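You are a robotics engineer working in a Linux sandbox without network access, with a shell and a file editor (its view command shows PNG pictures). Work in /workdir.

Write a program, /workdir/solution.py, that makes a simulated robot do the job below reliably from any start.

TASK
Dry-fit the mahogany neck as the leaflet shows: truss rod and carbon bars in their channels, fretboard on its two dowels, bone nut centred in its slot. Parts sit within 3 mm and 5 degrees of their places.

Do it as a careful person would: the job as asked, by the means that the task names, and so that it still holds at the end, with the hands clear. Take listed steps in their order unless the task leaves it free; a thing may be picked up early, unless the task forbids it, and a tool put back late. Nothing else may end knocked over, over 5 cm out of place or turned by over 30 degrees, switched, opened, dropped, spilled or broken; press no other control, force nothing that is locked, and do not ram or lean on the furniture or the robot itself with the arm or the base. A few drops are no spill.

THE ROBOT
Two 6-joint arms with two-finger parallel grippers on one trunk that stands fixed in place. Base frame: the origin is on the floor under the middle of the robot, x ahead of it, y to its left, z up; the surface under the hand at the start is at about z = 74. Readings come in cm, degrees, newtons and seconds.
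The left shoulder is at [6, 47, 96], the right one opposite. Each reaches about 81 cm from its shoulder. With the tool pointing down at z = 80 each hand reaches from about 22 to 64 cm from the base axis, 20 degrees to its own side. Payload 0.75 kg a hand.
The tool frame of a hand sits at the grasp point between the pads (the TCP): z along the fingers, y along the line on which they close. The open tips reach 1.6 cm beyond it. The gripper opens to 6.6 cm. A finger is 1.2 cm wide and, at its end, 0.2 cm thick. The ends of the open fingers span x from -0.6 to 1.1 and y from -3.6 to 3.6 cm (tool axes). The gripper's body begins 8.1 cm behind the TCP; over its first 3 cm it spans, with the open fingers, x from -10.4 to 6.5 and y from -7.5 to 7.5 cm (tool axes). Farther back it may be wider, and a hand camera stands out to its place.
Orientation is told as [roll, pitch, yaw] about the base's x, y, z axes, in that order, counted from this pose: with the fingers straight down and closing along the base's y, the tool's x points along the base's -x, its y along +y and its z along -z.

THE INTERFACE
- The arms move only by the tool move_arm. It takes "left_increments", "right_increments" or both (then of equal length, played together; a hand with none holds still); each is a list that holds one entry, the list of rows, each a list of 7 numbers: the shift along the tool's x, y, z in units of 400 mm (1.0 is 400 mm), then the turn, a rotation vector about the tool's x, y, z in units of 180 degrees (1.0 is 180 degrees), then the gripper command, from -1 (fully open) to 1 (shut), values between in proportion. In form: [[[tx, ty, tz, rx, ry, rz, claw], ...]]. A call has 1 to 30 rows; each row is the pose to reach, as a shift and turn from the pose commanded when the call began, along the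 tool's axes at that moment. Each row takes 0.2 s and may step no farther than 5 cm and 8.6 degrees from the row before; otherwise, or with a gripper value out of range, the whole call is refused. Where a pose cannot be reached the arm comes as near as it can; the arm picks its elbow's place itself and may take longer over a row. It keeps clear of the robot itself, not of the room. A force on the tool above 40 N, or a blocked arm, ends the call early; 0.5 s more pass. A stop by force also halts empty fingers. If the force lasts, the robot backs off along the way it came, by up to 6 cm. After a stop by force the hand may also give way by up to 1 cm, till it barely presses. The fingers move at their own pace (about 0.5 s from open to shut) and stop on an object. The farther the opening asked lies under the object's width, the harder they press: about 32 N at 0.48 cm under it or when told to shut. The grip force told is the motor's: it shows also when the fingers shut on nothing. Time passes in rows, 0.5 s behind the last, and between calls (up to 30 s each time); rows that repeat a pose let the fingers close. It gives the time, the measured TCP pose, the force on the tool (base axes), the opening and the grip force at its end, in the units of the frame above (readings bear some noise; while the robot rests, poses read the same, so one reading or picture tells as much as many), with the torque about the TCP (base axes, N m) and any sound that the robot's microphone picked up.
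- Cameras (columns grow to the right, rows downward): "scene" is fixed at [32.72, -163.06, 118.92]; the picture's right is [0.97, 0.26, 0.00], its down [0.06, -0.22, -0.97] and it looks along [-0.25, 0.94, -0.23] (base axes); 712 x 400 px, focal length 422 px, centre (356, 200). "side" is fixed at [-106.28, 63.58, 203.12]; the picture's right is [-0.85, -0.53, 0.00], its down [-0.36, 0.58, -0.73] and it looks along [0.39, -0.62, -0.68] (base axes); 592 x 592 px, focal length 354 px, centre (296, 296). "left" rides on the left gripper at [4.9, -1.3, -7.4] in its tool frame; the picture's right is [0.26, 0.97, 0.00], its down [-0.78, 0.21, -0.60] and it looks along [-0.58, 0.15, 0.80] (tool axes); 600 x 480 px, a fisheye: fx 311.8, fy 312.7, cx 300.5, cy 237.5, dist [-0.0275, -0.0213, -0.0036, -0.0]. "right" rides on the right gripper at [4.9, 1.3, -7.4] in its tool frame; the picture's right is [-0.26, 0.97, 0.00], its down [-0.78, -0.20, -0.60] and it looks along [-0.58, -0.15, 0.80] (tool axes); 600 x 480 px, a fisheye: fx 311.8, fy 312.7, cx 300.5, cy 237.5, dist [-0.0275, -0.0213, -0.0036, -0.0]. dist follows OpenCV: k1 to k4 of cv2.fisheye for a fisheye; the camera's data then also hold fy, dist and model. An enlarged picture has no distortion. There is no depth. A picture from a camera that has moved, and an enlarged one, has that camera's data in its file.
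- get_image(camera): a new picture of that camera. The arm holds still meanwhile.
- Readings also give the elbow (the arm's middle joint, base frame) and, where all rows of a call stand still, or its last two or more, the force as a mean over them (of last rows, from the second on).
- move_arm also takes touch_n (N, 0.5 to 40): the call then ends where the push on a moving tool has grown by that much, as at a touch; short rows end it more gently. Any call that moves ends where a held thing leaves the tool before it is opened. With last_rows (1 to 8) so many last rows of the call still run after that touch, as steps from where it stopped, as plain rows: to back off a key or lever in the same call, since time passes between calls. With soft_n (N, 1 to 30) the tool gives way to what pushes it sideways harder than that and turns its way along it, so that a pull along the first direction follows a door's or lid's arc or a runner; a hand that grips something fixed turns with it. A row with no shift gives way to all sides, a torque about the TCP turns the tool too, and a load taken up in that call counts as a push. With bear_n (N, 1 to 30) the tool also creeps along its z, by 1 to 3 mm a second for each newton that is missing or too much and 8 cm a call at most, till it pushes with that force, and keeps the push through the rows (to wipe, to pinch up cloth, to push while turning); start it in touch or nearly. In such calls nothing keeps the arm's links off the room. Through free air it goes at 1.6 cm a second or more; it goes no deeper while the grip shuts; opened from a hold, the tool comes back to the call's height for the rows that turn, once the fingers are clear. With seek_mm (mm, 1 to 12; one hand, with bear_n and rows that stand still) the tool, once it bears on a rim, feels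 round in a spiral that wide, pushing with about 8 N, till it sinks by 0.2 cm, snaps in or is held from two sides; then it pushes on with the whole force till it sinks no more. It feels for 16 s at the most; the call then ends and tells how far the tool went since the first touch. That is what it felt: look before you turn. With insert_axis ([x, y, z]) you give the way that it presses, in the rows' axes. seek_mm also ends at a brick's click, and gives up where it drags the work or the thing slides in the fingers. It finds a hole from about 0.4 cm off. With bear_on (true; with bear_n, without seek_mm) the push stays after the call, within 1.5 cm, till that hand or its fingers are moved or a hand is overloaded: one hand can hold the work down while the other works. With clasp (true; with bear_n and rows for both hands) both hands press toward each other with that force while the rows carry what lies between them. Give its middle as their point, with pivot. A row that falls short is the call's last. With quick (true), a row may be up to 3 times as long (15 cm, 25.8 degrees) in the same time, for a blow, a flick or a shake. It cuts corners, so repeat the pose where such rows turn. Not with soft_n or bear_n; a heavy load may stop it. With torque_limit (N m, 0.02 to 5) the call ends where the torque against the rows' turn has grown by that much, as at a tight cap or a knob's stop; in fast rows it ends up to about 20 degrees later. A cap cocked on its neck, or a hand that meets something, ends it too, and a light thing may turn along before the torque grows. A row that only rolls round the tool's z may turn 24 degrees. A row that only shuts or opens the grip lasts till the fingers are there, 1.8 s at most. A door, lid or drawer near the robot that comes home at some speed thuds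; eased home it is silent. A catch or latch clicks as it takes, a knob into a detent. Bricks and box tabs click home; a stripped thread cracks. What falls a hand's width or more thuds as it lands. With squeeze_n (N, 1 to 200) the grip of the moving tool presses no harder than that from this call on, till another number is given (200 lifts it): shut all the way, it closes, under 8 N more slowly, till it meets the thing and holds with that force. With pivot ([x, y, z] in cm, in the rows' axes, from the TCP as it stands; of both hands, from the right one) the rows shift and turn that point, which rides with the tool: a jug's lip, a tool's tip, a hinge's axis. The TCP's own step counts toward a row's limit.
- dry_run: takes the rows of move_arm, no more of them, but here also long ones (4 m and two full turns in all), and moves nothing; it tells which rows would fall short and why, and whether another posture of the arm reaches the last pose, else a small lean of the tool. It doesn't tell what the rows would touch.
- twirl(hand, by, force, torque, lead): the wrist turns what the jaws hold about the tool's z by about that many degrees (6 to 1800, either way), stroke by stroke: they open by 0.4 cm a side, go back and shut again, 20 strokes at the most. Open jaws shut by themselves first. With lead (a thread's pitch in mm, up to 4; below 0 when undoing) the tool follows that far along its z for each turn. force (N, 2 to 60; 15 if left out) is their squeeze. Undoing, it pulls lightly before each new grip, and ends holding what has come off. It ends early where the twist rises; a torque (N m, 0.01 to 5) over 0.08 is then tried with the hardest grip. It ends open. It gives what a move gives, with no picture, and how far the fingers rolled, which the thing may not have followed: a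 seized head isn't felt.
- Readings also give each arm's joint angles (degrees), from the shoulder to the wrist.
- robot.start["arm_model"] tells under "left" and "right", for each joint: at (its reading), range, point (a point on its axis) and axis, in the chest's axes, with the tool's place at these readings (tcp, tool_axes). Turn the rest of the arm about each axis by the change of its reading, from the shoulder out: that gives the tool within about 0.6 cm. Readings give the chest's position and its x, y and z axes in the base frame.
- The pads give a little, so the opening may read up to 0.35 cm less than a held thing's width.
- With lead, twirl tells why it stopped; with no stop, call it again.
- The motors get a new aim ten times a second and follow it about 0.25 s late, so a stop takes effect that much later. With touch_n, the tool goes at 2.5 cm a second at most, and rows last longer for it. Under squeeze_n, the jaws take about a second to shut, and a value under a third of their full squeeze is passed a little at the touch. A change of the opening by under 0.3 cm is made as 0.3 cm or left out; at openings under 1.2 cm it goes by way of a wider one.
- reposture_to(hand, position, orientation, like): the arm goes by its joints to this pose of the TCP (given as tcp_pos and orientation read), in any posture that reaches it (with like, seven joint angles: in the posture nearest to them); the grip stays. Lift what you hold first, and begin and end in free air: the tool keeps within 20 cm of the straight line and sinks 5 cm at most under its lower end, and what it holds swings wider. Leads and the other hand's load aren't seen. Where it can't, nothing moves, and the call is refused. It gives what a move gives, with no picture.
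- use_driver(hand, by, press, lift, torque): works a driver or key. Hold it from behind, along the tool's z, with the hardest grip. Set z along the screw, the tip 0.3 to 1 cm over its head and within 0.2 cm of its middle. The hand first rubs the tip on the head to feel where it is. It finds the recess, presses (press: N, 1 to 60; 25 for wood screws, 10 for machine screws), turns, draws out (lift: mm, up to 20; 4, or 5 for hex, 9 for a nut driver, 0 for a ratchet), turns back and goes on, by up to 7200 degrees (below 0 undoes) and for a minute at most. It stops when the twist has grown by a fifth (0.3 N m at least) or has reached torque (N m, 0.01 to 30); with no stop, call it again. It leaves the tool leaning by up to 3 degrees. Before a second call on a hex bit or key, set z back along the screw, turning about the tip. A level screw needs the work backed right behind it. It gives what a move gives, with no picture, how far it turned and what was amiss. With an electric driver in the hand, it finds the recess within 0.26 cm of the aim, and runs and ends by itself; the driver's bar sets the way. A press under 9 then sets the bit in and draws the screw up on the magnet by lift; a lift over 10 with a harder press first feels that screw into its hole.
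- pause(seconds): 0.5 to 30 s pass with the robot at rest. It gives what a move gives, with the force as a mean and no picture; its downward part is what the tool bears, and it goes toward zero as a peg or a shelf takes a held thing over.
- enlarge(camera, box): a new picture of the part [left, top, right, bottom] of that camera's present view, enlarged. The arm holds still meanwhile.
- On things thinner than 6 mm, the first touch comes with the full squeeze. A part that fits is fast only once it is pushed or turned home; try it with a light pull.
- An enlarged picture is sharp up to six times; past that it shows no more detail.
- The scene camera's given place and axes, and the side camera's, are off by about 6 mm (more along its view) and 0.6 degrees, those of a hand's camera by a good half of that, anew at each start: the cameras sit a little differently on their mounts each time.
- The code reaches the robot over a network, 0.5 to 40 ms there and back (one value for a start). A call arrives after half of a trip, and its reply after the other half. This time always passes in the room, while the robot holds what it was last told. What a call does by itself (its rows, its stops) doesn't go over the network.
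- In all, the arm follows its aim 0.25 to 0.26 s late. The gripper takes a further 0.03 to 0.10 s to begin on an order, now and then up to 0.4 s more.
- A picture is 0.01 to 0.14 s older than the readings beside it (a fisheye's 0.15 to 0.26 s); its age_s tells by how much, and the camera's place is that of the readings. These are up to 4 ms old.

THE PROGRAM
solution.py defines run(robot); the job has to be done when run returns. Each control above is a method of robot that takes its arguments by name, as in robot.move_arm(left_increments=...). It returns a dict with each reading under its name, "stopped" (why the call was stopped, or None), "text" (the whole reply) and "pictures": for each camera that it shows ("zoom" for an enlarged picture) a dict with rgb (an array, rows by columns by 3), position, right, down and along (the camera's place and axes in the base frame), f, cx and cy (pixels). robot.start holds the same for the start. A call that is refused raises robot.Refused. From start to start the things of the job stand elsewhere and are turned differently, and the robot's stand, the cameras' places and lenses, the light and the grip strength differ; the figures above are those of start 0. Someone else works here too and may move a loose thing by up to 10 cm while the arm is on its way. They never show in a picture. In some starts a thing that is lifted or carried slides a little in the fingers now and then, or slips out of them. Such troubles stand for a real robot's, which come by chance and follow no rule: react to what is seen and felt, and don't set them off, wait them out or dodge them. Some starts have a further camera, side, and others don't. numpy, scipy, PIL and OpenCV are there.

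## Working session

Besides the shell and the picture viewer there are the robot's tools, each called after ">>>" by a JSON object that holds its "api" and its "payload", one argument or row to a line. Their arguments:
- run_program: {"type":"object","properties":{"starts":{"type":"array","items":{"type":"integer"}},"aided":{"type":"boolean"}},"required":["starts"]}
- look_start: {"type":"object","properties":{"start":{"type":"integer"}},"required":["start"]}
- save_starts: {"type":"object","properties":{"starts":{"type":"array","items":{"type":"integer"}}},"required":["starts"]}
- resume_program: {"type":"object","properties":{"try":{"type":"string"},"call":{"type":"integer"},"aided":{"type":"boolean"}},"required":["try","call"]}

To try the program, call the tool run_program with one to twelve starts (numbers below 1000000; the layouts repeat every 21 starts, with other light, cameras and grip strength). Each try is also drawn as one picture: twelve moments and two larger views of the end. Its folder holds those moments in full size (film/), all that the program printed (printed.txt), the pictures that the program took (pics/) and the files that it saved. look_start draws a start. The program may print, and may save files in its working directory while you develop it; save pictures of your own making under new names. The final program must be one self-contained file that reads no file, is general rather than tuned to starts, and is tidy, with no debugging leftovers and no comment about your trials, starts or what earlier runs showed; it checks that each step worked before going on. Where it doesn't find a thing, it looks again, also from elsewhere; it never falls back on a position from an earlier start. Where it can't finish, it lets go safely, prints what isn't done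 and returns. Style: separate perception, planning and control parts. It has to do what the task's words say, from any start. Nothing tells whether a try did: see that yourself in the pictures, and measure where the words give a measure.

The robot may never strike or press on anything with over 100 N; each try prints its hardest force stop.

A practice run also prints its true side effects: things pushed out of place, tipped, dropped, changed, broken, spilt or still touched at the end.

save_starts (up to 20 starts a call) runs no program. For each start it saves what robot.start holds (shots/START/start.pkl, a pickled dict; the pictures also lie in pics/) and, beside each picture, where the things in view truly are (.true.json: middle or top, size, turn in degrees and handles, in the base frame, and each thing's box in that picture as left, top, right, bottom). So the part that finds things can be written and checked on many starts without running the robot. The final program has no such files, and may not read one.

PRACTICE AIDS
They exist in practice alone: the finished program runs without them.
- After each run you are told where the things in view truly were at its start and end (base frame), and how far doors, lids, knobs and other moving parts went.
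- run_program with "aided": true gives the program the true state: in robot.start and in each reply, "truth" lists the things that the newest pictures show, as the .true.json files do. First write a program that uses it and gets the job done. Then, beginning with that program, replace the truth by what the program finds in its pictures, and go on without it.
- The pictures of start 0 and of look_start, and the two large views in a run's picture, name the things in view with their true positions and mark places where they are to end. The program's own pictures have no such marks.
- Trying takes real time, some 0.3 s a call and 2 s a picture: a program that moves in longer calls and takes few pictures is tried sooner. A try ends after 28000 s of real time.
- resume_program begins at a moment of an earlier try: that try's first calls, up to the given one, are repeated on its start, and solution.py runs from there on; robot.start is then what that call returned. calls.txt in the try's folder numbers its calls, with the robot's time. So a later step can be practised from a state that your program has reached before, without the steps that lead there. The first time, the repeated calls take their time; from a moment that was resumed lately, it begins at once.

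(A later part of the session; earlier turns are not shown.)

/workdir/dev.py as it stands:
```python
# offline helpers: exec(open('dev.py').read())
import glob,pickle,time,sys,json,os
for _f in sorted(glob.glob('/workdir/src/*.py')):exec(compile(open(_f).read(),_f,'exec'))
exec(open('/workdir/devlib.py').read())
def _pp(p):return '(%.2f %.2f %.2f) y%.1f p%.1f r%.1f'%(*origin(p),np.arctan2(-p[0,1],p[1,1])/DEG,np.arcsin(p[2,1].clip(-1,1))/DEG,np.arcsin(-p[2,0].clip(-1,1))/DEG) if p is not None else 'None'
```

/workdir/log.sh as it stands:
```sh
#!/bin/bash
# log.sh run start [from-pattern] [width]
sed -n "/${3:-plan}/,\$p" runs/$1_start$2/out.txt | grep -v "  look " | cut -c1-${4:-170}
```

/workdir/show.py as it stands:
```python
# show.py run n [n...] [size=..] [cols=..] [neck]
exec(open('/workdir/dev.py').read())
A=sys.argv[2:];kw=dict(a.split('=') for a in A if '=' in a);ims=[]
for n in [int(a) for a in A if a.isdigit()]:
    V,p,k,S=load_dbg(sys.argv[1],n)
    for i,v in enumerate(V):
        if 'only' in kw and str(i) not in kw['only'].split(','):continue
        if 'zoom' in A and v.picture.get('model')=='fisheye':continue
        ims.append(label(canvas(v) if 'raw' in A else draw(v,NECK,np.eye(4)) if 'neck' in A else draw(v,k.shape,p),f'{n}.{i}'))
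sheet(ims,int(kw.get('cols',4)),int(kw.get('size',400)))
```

View /workdir/v/a.png

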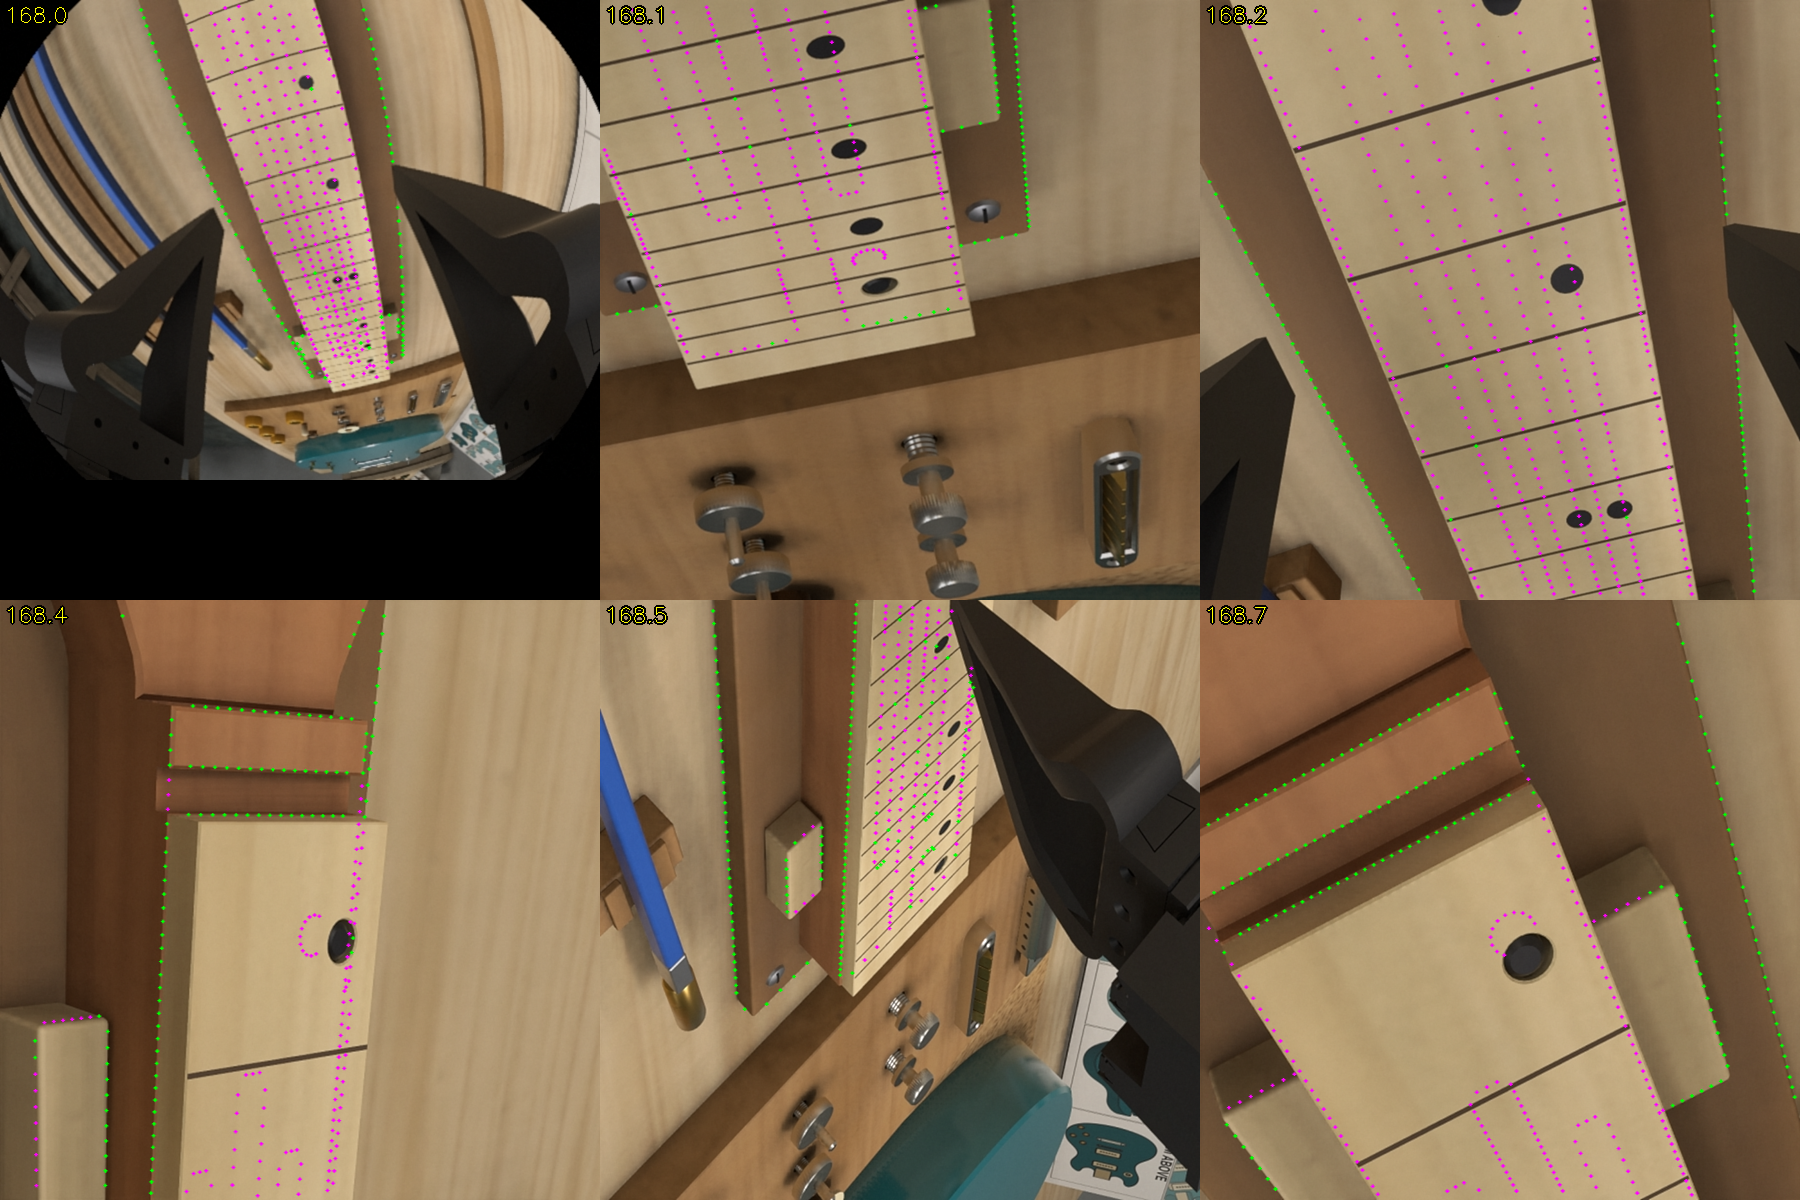

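```bash
cd /workdir; ./log.sh 024 13 plan 190 | grep -v "cand\|found\|inspect\|land" | head -90
```

```text
[ 46 c137 188s] plan dowel right cost 0.2 tip [0 0 0.3] z [0 0 -1] y [1 0 0] q [54 44 79 -3 57 -121] [18 28 106 -2 47 1] to (1.25 -29.21 2.80) y110.0
[ 50 c150 204s] measure dowel sup 0.62/160 x 0.63/68 (-6.93 -0.95 0.87) y-90.5 p-0.3 r0.1 d [-0.02 -0.06 -0.01][-0.5 1.1 1.7] w 3.41 T[-6.9 -0.9 0.9] y223 t0
[ 51 c167 220s] gripped 0.47 24N
[ 55 c180 241s] measure dowel sup 0.77/87 x 0.69/42 (0.90 -29.12 5.64) y110.1 p-1.9 r-0.6 d [-0.25 -0.27 -0.03][0.8 -1.3 0.1] w 0.47 T[0.9 -29.1 5.6] y64 t0
[ 59 c193 259s] measure dowel sup 0.67/83 x 0.68/44 (1.17 -29.19 4.31) y110.0 p-1.2 r0.8 d [-0.16 -0.02 -0.13][-0.7 -1.1 0.1] w 0.47 T[1.2 -29.2 4.2] y64 t2
[ 60 c198 270s] hover [0.01 0 0.14] [-0.04 0.01 0.14]
[ 64 c209 285s] measure dowel sup 0.72/40 x 0.80/10 (1.27 -29.19 3.72) y110.0 p-1.8 r0.9 d [-0.03 0.01 -0.03][0.2 -0.4 0.1] w 0.47 T[1.3 -29.2 3.7] y64 t2
[ 65 c209 285s] felt 0.9622190066299132
[ 66 c209 285s] OFFSETS [0.05 0.02 0.92] [-0.01 0.02 0.92]
[ 67 c210 292s] HALT right row 25 (right hand): the force on the tool changed by as much as was asked; the comm [-1.7, -0.2, 2.0] [] tip [1.58 -29.03 3.09]
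[ 68 c210 292s] hover [0.33 0.15 0.01] [0.25 0.15 0.01]
[ 72 c222 304s] measure dowel sup 0.81/101 x 0.81/36 (1.34 -29.13 3.37) y110.2 p6.8 r0.9 d [0.09 0.08 0.57][-3.2 6.1 0.3] w 1.58 T[1.3 -29.2 3.4] y64 t8
[ 73 c222 304s] OFFSETS [-0.01 0.03 0.58] [0.18 0.13 0.57]
[ 75 c229 312s] HALT right row 12 (right hand): the force on the tool changed by as much as was asked; the comm [-1.5, -0.4, 1.3] [] tip [1.46 -29.03 4.33]
[ 79 c241 323s] measure dowel sup 0.87/102 x 0.89/36 (1.34 -29.16 3.37) y109.5 p7.2 r3.2 d [0.09 0.05 0.57][-5.5 5.7 -0.3] w 2.01 T[1.3 -29.2 3.4] y64 t8
[ 80 c241 323s] OFFSETS [0 -0.03 0.58] [0.18 0.14 0.56]
[ 82 c249 332s] HALT right row 13 (right hand): the force on the tool changed by as much as was asked; the comm [-0.8, -0.4, 1.6] [] tip [1.43 -28.95 4.31]
[ 86 c261 343s] measure dowel sup 0.85/101 x 0.83/36 (1.34 -29.16 3.35) y108.3 p6.8 r4.9 d [0.09 0.05 0.55][-6.9 4.8 -1.4] w 2.01 T[1.3 -29.1 3.4] y64 t9
[ 87 c261 343s] OFFSETS [0.02 -0.05 0.56] [0.17 0.16 0.54]
[ 89 c269 352s] HALT right row 15 (right hand): the force on the tool changed by as much as was asked; the comm [-1.7, -0.7, -0.1] [] tip [1.49 -29.02 4.31]
[ 93 c281 363s] measure dowel sup 0.82/102 x 0.87/38 (1.34 -29.15 3.33) y108.9 p6.8 r6.0 d [0.09 0.06 0.53][-7.9 4.4 -0.8] w 2.01 T[1.4 -29.1 3.4] y65 t10
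[ 94 c281 363s] OFFSETS [0.02 -0.06 0.54] [0.16 0.19 0.52]
[ 96 c288 371s] HALT right row 14 (right hand): the force on the tool passed its limit at 44 N (the readings ar [-1.4, -0.8, 0.3] [] tip [1.36 -29 4.25]
[100 c300 380s] measure dowel sup 0.84/99 x 0.89/37 (1.28 -29.13 3.29) y107.0 p6.6 r6.0 d [0.03 0.08 0.49][-7.9 4.3 -2.6] w 2.01 T[1.3 -29.1 3.3] y67 t8
[101 c300 380s] OFFSETS [-0.04 -0.04 0.5] [0.1 0.2 0.48]
Setback: the dowel is not seated.
[141 c421 537s] plan dowel left cost 0.2 tip [0 0 0.3] z [0 0 -1] y [1 0 0] q [-52 37 93 -2 47 44] [-45 49 66 -3 63 -116] to (1.25 13.15 2.80) y160.0
[145 c433 550s] measure dowel sup 0.71/178 x 0.61/72 (-8.64 16.00 0.86) y-9.0 p-0.0 r0.1 d [-0.01 -0.02 0.02][0 0.6 -0.9] w 3.41 T[-8.6 16 0.9] y8 t0
[146 c439 554s] gripped 0.47 24N
[150 c453 580s] measure dowel sup 0.73/94 x 0.71/45 (1.00 13.29 5.19) y159.9 p-1.0 r-0.1 d [-0.15 0.27 -0.15][1 -0.5 0.5] w 0.47 T[1.1 13.3 5.1] y176 t0
[154 c467 598s] measure dowel sup 0.74/77 x 0.61/38 (1.18 13.37 4.10) y159.9 p1.8 r0.3 d [-0.13 0.25 -0.36][-1.4 1 0] w 0.47 T[1.2 13.3 4] y176 t1
[155 c472 607s] hover [0.02 0.03 0.15] [0.03 0.09 0.15]
[159 c483 624s] measure dowel sup 0.90/41 x 0.80/5 (1.22 13.17 3.56) y159.9 p2.4 r0.4 d [-0.09 -0.03 -0.4][-0.3 0.4 0] w 0.47 T[1.3 13.1 3.7] y176 t1
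[160 c483 624s] felt 0.914621577898449
[161 c483 624s] OFFSETS [-0.04 -0.01 0.76] [-0.03 0.06 0.76]
[162 c484 631s] HALT left  [-4.4, 4.0, 16.7] [] tip [1.45 13.14 3.28]
[163 c484 631s] hover [0.07 -0.12 0.17] [0.08 -0.03 0.17]
[167 c496 643s] measure dowel sup 0.83/100 x 0.92/38 (1.27 13.11 3.09) y159.8 p0.3 r-1.2 d [0.02 -0.04 0.29][0.1 1.2 -0.2] w 1.58 T[1.3 13.1 3.1] y176 t0
[168 c496 643s] OFFSETS [0 -0.03 0.29] [0.04 -0.04 0.29]
[170 c506 656s] HALT left row 18 (left hand): the force on the tool changed by as much as was asked; the comma [3.1, -3.9, 2.6] [] tip [1.4 12.99 4.06]
[174 c518 667s] measure dowel sup 0.83/90 x 0.92/38 (1.27 13.13 3.02) y158.7 p-2.0 r-6.0 d [0.02 -0.02 0.22][3.9 4.9 -1.2] w 2.01 T[1.3 13.1 3.1] y175 t6
[175 c518 667s] OFFSETS [-0.06 0.05 0.23] [0.1 -0.08 0.22]
[177 c527 678s] HALT left row 20 (left hand): the force on the tool changed by as much as was asked; the comma [4.2, -3.4, 2.3] [] tip [1.5 12.93 4.05]
[181 c539 688s] measure dowel sup 0.85/88 x 0.87/38 (1.26 13.15 3.00) y157.3 p-3.0 r-7.0 d [0.01 0 0.2][5.3 5.4 -2.5] w 2.01 T[1.3 13.1 3.1] y175 t6
[182 c539 688s] OFFSETS [-0.08 0.08 0.21] [0.09 -0.09 0.19]
[184 c547 699s] HALT left  [-12.8, 12.7, 30.5] [] tip [1.83 12.76 3.1]
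[188 c559 709s] measure dowel sup 0.83/75 x 0.92/38 (1.23 13.17 2.81) y160.6 p-2.3 r-0.6 d [-0.02 0.02 0.01][2.4 -0.2 0.6] w 2.01 T[1.2 13.1 2.9] y165 t2
[189 c559 709s] OFFSETS [-0.02 0.05 0.02] [-0.03 -0.02 0.01]
[190 c559 710s] plan dowel right cost 0.3 tip [0 0 0.3] z [0 0 -1] y [1 0 0] q [22 32 99 -8 58 -35] [18 28 106 -2 48 0] to (1.25 -29.21 2.80) y110.0
[194 c573 725s] measure dowel sup 0.73/91 x 0.87/38 (1.29 -29.16 3.30) y152.7 p9.2 r-0.4 d [-0.01 -0.03 0.01][-0.4 0.3 0.2] w 1.61 T[1.3 -29.2 3.3] y67 t8
[195 c580 732s] gripped 0.47 24N
[199 c592 747s] measure dowel sup 0.73/84 x 0.78/40 (1.00 -29.18 5.58) y110.3 p-3.5 r-0.2 d [-0.13 -0.12 0.05][1.3 -3.1 0.1] w 0.47 T[1.1 -29.2 5.5] y31 t0
[203 c606 763s] measure dowel sup 0.78/64 x 0.82/39 (1.16 -29.18 4.22) y110.0 p-0.3 r1.1 d [-0.12 0.03 -0.18][-0.9 -0.1 0.2] w 0.47 T[1.2 -29.2 4.2] y30 t3
[204 c608 766s] hover [0.03 0 0.27] [0 0.03 0.26]
[208 c619 779s] measure dowel sup 0.77/30 x 0.88/8 (1.20 -29.20 3.36) y110.1 p-0.5 r1.9 d [-0.04 0 -0.07][-0.6 -0.3 0.1] w 0.47 T[1.2 -29.2 3.3] y31 t3
[209 c619 779s] felt 0.5478615744217374
[210 c620 785s] HALT right row 24 (right hand): the force on the tool changed by as much as was asked; the comm [-1.4, -0.9, 2.2] [] tip [1.22 -29.16 3.14]
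[211 c620 785s] hover [-0.01 0.02 0.19] [-0.03 0.05 0.19]
[215 c632 795s] measure dowel sup 0.88/52 x 0.87/38 (1.24 -29.20 2.74) y110.1 p-0.1 r0.9 d [-0.01 0.01 -0.06][-0.8 -0.4 0.1] w 1.58 T[1.2 -29.2 2.8] y31 t0
[216 c632 795s] OFFSETS [0 0 -0.06] [-0.01 0.03 -0.06]
[217 c632 796s] plan fretboard right cost 0.8 tip [0 0.47 -0.03] z [0 0.34 -0.94] y [1 0 0] q [31 61 48 19 64 114] [35 36 94 24 42 109] to (0.00 -8.54 3.40) y-0.0
[221 c648 811s] measure fretboard sup 0.94/2384 x 0.91/1407 (11.71 -5.21 1.71) y0.4 p-0.0 r-0.1 d [0.01 -0.03 0][0 -1 0] w 6.57 T[11.7 -5.2 1.7] y0 t0
[222 c654 816s] gripped 4.96 24N
[226 c667 833s] measure fretboard sup 0.73/1201 x 0.60/651 (-0.27 -8.29 5.46) y0.2 p-1.4 r0.3 d [-0.11 0.12 -0.04][0 0.1 0] w 4.96 T[-0.3 -8.4 5.4] y0 t1
[230 c681 849s] measure fretboard sup 0.85/1196 x 0.77/651 (-0.19 -8.65 4.87) y-0.2 p-0.8 r-0.1 d [-0.11 -0.18 -0.13][0.3 0.2 0.1] w 4.96 T[-0.2 -8.6 4.8] y0 t1
[231 c689 863s] hover [-0.03 0 0.2] [0.07 0 0.27] [0.02 -0.01 0.24]
[235 c701 878s] measure fretboard sup 0.71/1449 x 0.70/821 (0.06 -8.49 3.88) y-0.2 p0.0 r0.3 d [-0.03 -0.01 -0.16][1.4 0.4 -0.3] w 4.96 T[0 -8.4 3.9] y0 t1
[236 c701 878s] OFFSETS [0.12 0.05 0.49] [0 0.05 0.46] [0.06 0.06 0.5]
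[240 c717 898s] measure fretboard sup 0.89/1156 x 0.85/615 (-0.14 -8.52 4.80) y-0.1 p-0.7 r-0.5 d [-0.04 -0.04 -0.04][0.4 0.3 -0.2] w 4.96 T[-0.2 -8.5 4.7] y0 t1
[241 c722 905s] hover [-0.16 -0.03 0.24] [-0.18 -0.03 0.14] [-0.17 -0.03 0.15]
[245 c734 923s] measure fretboard sup 0.91/1478 x 0.88/844 (0.02 -8.49 3.78) y-0.0 p0.9 r0.1 d [0.08 -0.02 0.03][2.2 0.1 0] w 4.96 T[0 -8.5 3.7] y0 t1
[246 c734 923s] OFFSETS [0.02 0.05 0.72] [0.02 0.06 0.05] [0.02 0.05 0.38]
[250 c749 938s] measure fretboard sup 0.90/1167 x 0.86/624 (-0.14 -8.54 4.81) y-0.3 p-1.2 r-0.5 d [-0.08 -0.06 -0.11][0 -0.1 0.1] w 4.96 T[-0.2 -8.5 4.8] y0 t1
[251 c751 941s] hover [-0.17 0.01 0.08] [-0.19 0.01 0.15] [-0.18 0.01 0.08]
[255 c763 957s] measure fretboard sup 0.90/1468 x 0.86/838 (-0.01 -8.49 3.77) y0.0 p0.8 r0.2 d [0.03 -0.02 0.01][2.4 0.3 0] w 4.96 T[0 -8.5 3.7] y0 t1
[256 c763 957s] OFFSETS [-0.03 0.05 0.69] [0 0.06 0.06] [-0.02 0.05 0.38]
[260 c780 974s] measure fretboard sup 0.82/1601 x 0.74/943 (-0.11 -8.45 4.69) y-0.3 p-1.1 r-0.6 d [-0.06 0.15 -0.08][0.2 -0.2 0] w 4.96 T[-0.1 -8.6 4.6] y0 t1
[261 c784 981s] hover [-0.02 0.02 0.11] [-0.03 0.02 0.02] [-0.03 0.02 0.01]
[265 c797 997s] measure fretboard sup 0.80/1856 x 0.79/1119 (0.03 -8.41 4.00) y-0.1 p0.1 r-0.5 d [0.04 0.04 0.01][1.2 0.2 0.1] w 4.96 T[0 -8.6 4] y0 t1
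[266 c797 997s] OFFSETS [0.07 0.13 0.64] [0 0.13 0.6] [0.03 0.14 0.58]
[270 c813 1014s] measure fretboard sup 0.80/1581 x 0.72/933 (-0.05 -8.65 4.58) y-0.1 p-1.4 r-0.4 d [-0.03 -0.08 -0.16][-0.3 0.1 0.1] w 4.96 T[-0.1 -8.8 4.5] y0 t1
[271 c819 1024s] HALT right row 8 (right hand): the held thing left the tool; the commanded pose is now the meas [-0.2, 0.5, -0.7] [] tip [-0.17 -8.02 4.64]
Setback: the right arm stopped: stopped in row 8 (right hand): the held thing left the tool; the commanded pose is now the measured one.
Not fitted: fretboard, nut.
[271 c827 1033s] END
```

```bash
cd /workdir; ./log.sh 024 10 plan 200 | grep -v "cand\|found\|inspect\|land" | head -60
```

```text
[ 46 c138 183s] plan dowel right cost 0.3 tip [0 0 0.3] z [0 0 -1] y [1 0 0] q [47 49 70 2 61 -128] [3 32 99 2 50 -55] to (1.25 -29.21 2.80) y150.0
[ 50 c153 203s] measure dowel sup 0.77/180 x 0.85/72 (-6.22 7.51 0.87) y-91.4 p0.0 r-0.0 d [-0.03 0 0][-0.3 0.2 0.5] w 2.21 T[-6.2 7.5 0.9] y48 t0
[ 51 c161 210s] gripped 0.46 33N
[ 55 c174 227s] measure dowel sup 0.80/65 x 0.75/40 (0.79 -29.11 5.28) y149.8 p-2.7 r-1.1 d [-0.27 -0.19 -0.05][2.1 -0.4 -0.1] w 0.46 T[0.8 -29.1 5.2] y-71 t1
[ 59 c187 238s] measure dowel sup 0.78/73 x 0.85/39 (1.16 -29.14 4.14) y150.0 p2.4 r2.2 d [-0.12 0.07 -0.3][-3.3 0 0] w 0.46 T[1.2 -29.1 4.2] y-71 t2
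[ 60 c198 256s] hover [0.02 0 0.26] [0 0.1 0.26]
[ 64 c209 271s] measure dowel sup 0.65/68 x 0.62/40 (1.32 -28.95 4.01) y149.9 p-0.5 r1.2 d [0.03 0.2 0.08][2.8 -0.6 -0.1] w 0.46 T[1.3 -29 4] y-71 t2
[ 65 c209 271s] felt 1.1307426577147708
[ 66 c209 271s] OFFSETS [0.09 0.26 1.21] [0.05 0.26 1.21]
[ 70 c226 303s] measure dowel sup 0.59/74 x 0.68/40 (1.22 -29.14 4.03) y150.1 p1.0 r1.8 d [-0.09 0.1 -0.18][-1.8 -0.5 0.2] w 0.46 T[1.2 -29.1 4] y-71 t2
[ 71 c228 309s] hover [-0.17 0.02 0.09] [-0.22 0.07 0.09]
[ 75 c239 323s] measure dowel sup 0.88/68 x 0.93/40 (1.72 -28.92 4.01) y150.0 p-0.7 r0.9 d [-0.07 0.17 0.04][1.8 1 -0.1] w 0.46 T[1.7 -28.9 4] y-71 t1
[ 76 c239 323s] felt 1.179059890264389
[ 77 c239 323s] OFFSETS [0.49 0.29 1.22] [0.45 0.29 1.21]
[ 81 c254 339s] measure dowel sup 0.72/71 x 0.80/40 (1.21 -29.24 4.31) y150.4 p0.9 r-0.2 d [-0.03 0.05 -0.09][-0.5 0.3 0.2] w 0.46 T[1.2 -29.2 4.3] y-71 t2
[ 82 c256 343s] hover [-0.14 0 0.14] [-0.12 0.02 0.14]
[ 86 c268 366s] measure dowel sup 0.55/67 x 0.56/48 (1.50 -28.83 3.74) y150.1 p37.9 r0.3 d [0.1 0.39 0.17][-32.3 17.8 0] w 0.46 T[1.4 -29.1 3.6] y-72 t3
[ 87 c268 366s] felt 0.7460733503606698
[ 88 c268 366s] OFFSETS [-0.02 -0.11 1.13] [0.52 0.86 0.75]
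[ 92 c282 384s] measure dowel sup 0.88/76 x 0.88/42 (1.03 -29.48 4.00) y150.0 p-23.6 r-0.2 d [-0.17 -0.23 -0.39][19.9 -12.1 0.1] w 0.46 T[1 -29.4 4] y-76 t18
[ 96 c297 404s] measure dowel sup 0.78/86 x 0.80/44 (1.00 -28.90 4.29) y149.8 p1.0 r-0.1 d [-0.21 0.26 -0.12][-1.2 1.1 0.1] w 0.46 T[1 -29 4.2] y-75 t5
[ 97 c303 414s] hover [-0.01 -0.03 0.08] [0 0 0.08]
[101 c315 431s] measure dowel sup 0.82/38 x 0.75/8 (1.30 -29.01 3.71) y149.9 p2.9 r0.1 d [0 0.12 -0.01][-1.9 1.1 0.2] w 0.46 T[1.3 -29.1 3.6] y-75 t5
[102 c315 431s] felt 0.9565216888114865
[103 c315 431s] OFFSETS [0.03 0.16 0.92] [0.07 0.24 0.91]
[104 c316 436s] HALT right row 21 (right hand): the force on the tool changed by as much as was asked; the comm [-1.4, 0.7, 2.1] [] tip [1.55 -28.71 3.56]
[105 c316 436s] hover [0.11 0.16 0.59] [0.14 0.23 0.58]
[109 c329 447s] measure dowel sup 0.89/92 x 0.86/36 (1.30 -28.99 3.40) y150.8 p10.9 r-0.9 d [0.05 0.22 0.6][-9.1 6.2 0.7] w 1.56 T[1.3 -29.1 3.4] y-76 t11
[110 c329 447s] OFFSETS [-0.04 0.08 0.62] [0.15 0.37 0.58]
Setback: the dowel is not seated.
[150 c449 591s] plan dowel right cost 0.3 tip [0 0 0.3] z [0 0 -1] y [1 0 0] q [7 36 91 -7 61 -41] [2 32 98 2 50 -15] to (1.25 -29.21 2.80) y110.0
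[154 c462 604s] measure dowel sup 0.73/89 x 0.75/36 (1.32 -29.09 3.33) y143.9 p10.8 r-0.3 d [0 0.02 0][0.3 0.5 -1.8] w 1.56 T[1.3 -29.1 3.4] y-76 t11
[155 c469 611s] gripped 0.43 33N
[159 c482 635s] measure dowel sup 0.56/57 x 0.60/42 (0.79 -29.19 5.55) y109.7 p-23.7 r-0.0 d [-0.37 -0.05 0.24][8.2 -22.5 -0.3] w 0.46 T[0.9 -29.2 5.2] y249 t2
[163 c501 673s] measure dowel sup 0.55/60 x 0.60/48 (1.46 -29.34 4.80) y109.6 p-7.2 r-0.5 d [0.13 -0.01 0.15][3.6 -6 0.3] w 0.43 T[1.3 -29.3 4.2] y249 t8
[164 c513 700s] HALT right row 8 (right hand): the force on the tool passed its limit at 40 N (the readings are [-4.3, -0.4, 1.4] [] tip [1.32 -29.27 4.34]
Setback: the right arm stopped: stopped in row 8 (right hand): the force on the tool passed its limit at 40 N (the readings are from after the stop); the commanded pose is now the measured one.
[168 c525 722s] measure dowel sup 0.45/47 x 0.53/32 (1.87 -29.60 5.94) y142.7 p29.3 r-0.0 d [0.06 0.18 -0.05][-14.9 12.6 -1.1] w 0.46 T[1.5 -29.8 5.2] y-80 t13
[169 c529 732s] HALT right row 8 (right hand): the force on the tool passed its limit at 40 N (the readings are [2.2, 1.8, 2.3] [] tip [1.41 -29.63 4.46]
[169 c532 739s] NOWAY right q [ 15.  52.  67. -25.  95. -28.] other [-19. -29. 128.  -1.  80. -18.] [[52.0, 75.0, 22.0, 26.0, 104.0, 56.0]] [-15.91  16.12   3.53]
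[170 c534 743s] HALT right row 9 (right hand): the arm was blocked; the commanded pose is now the measured one [2.4, 0.3, -2.6] [] tip [3.3 -28.59 7.55]
[171 c536 746s] HALT right row 6 (right hand): the arm was blocked; the commanded pose is now the measured one [-5.3, -0.7, -2.8] [] tip [0.11 -28.6 7.75]
[175 c548 767s] measure dowel sup 0.44/120 x 0.38/50 (-7.73 -15.72 3.80) y87.9 p41.6 r2.0 d [-0.46 0.19 -0.06][-1.8 43.7 -1.2] w 0.46 T[-5.6 -16.2 2.8] y260 t30 NECK[-1.7 0.1 1.2] -3
[176 c550 773s] HALT right row 8 (right hand): the force on the tool passed its limit at 40 N (the readings are [2.4, 0.7, 3.6] [] tip [-8.24 -15.64 2.13]
[180 c562 790s] measure dowel sup 0.38/94 x 0.32/63 (-7.44 -24.18 3.71) y44.9 p5.9 r1.7 d [-0.03 0.06 0.23][2.8 7 0.5] w 0.46 T[-6.1 -24.2 2.5] y215 t30 NECK[-0.5 0.1 1.2] -3
[181 c563 794s] HALT right row 2 (right hand): the force on the tool passed its limit at 44 N (the readings are [0.9, 0.2, 3.3] [] tip [-7.28 -24.11 2.94]
[185 c575 810s] measure dowel sup 0.51/55 x 0.56/36 (-19.64 -28.19 2.07) y134.5 p25.7 r1.1 d [-0.05 -0.01 -0.48][-19.2 18.7 -0.9] w 0.46 T[-18.2 -29.7 1.4] y-56 t31 NECK[-0.5 0.1 1.2] -3

[185 c588 827s] END
```

```bash
cd /workdir; python3 show.py 024_start10 59 86 159 163 zoom cols=6 size=330
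```

```text
(no output)
```

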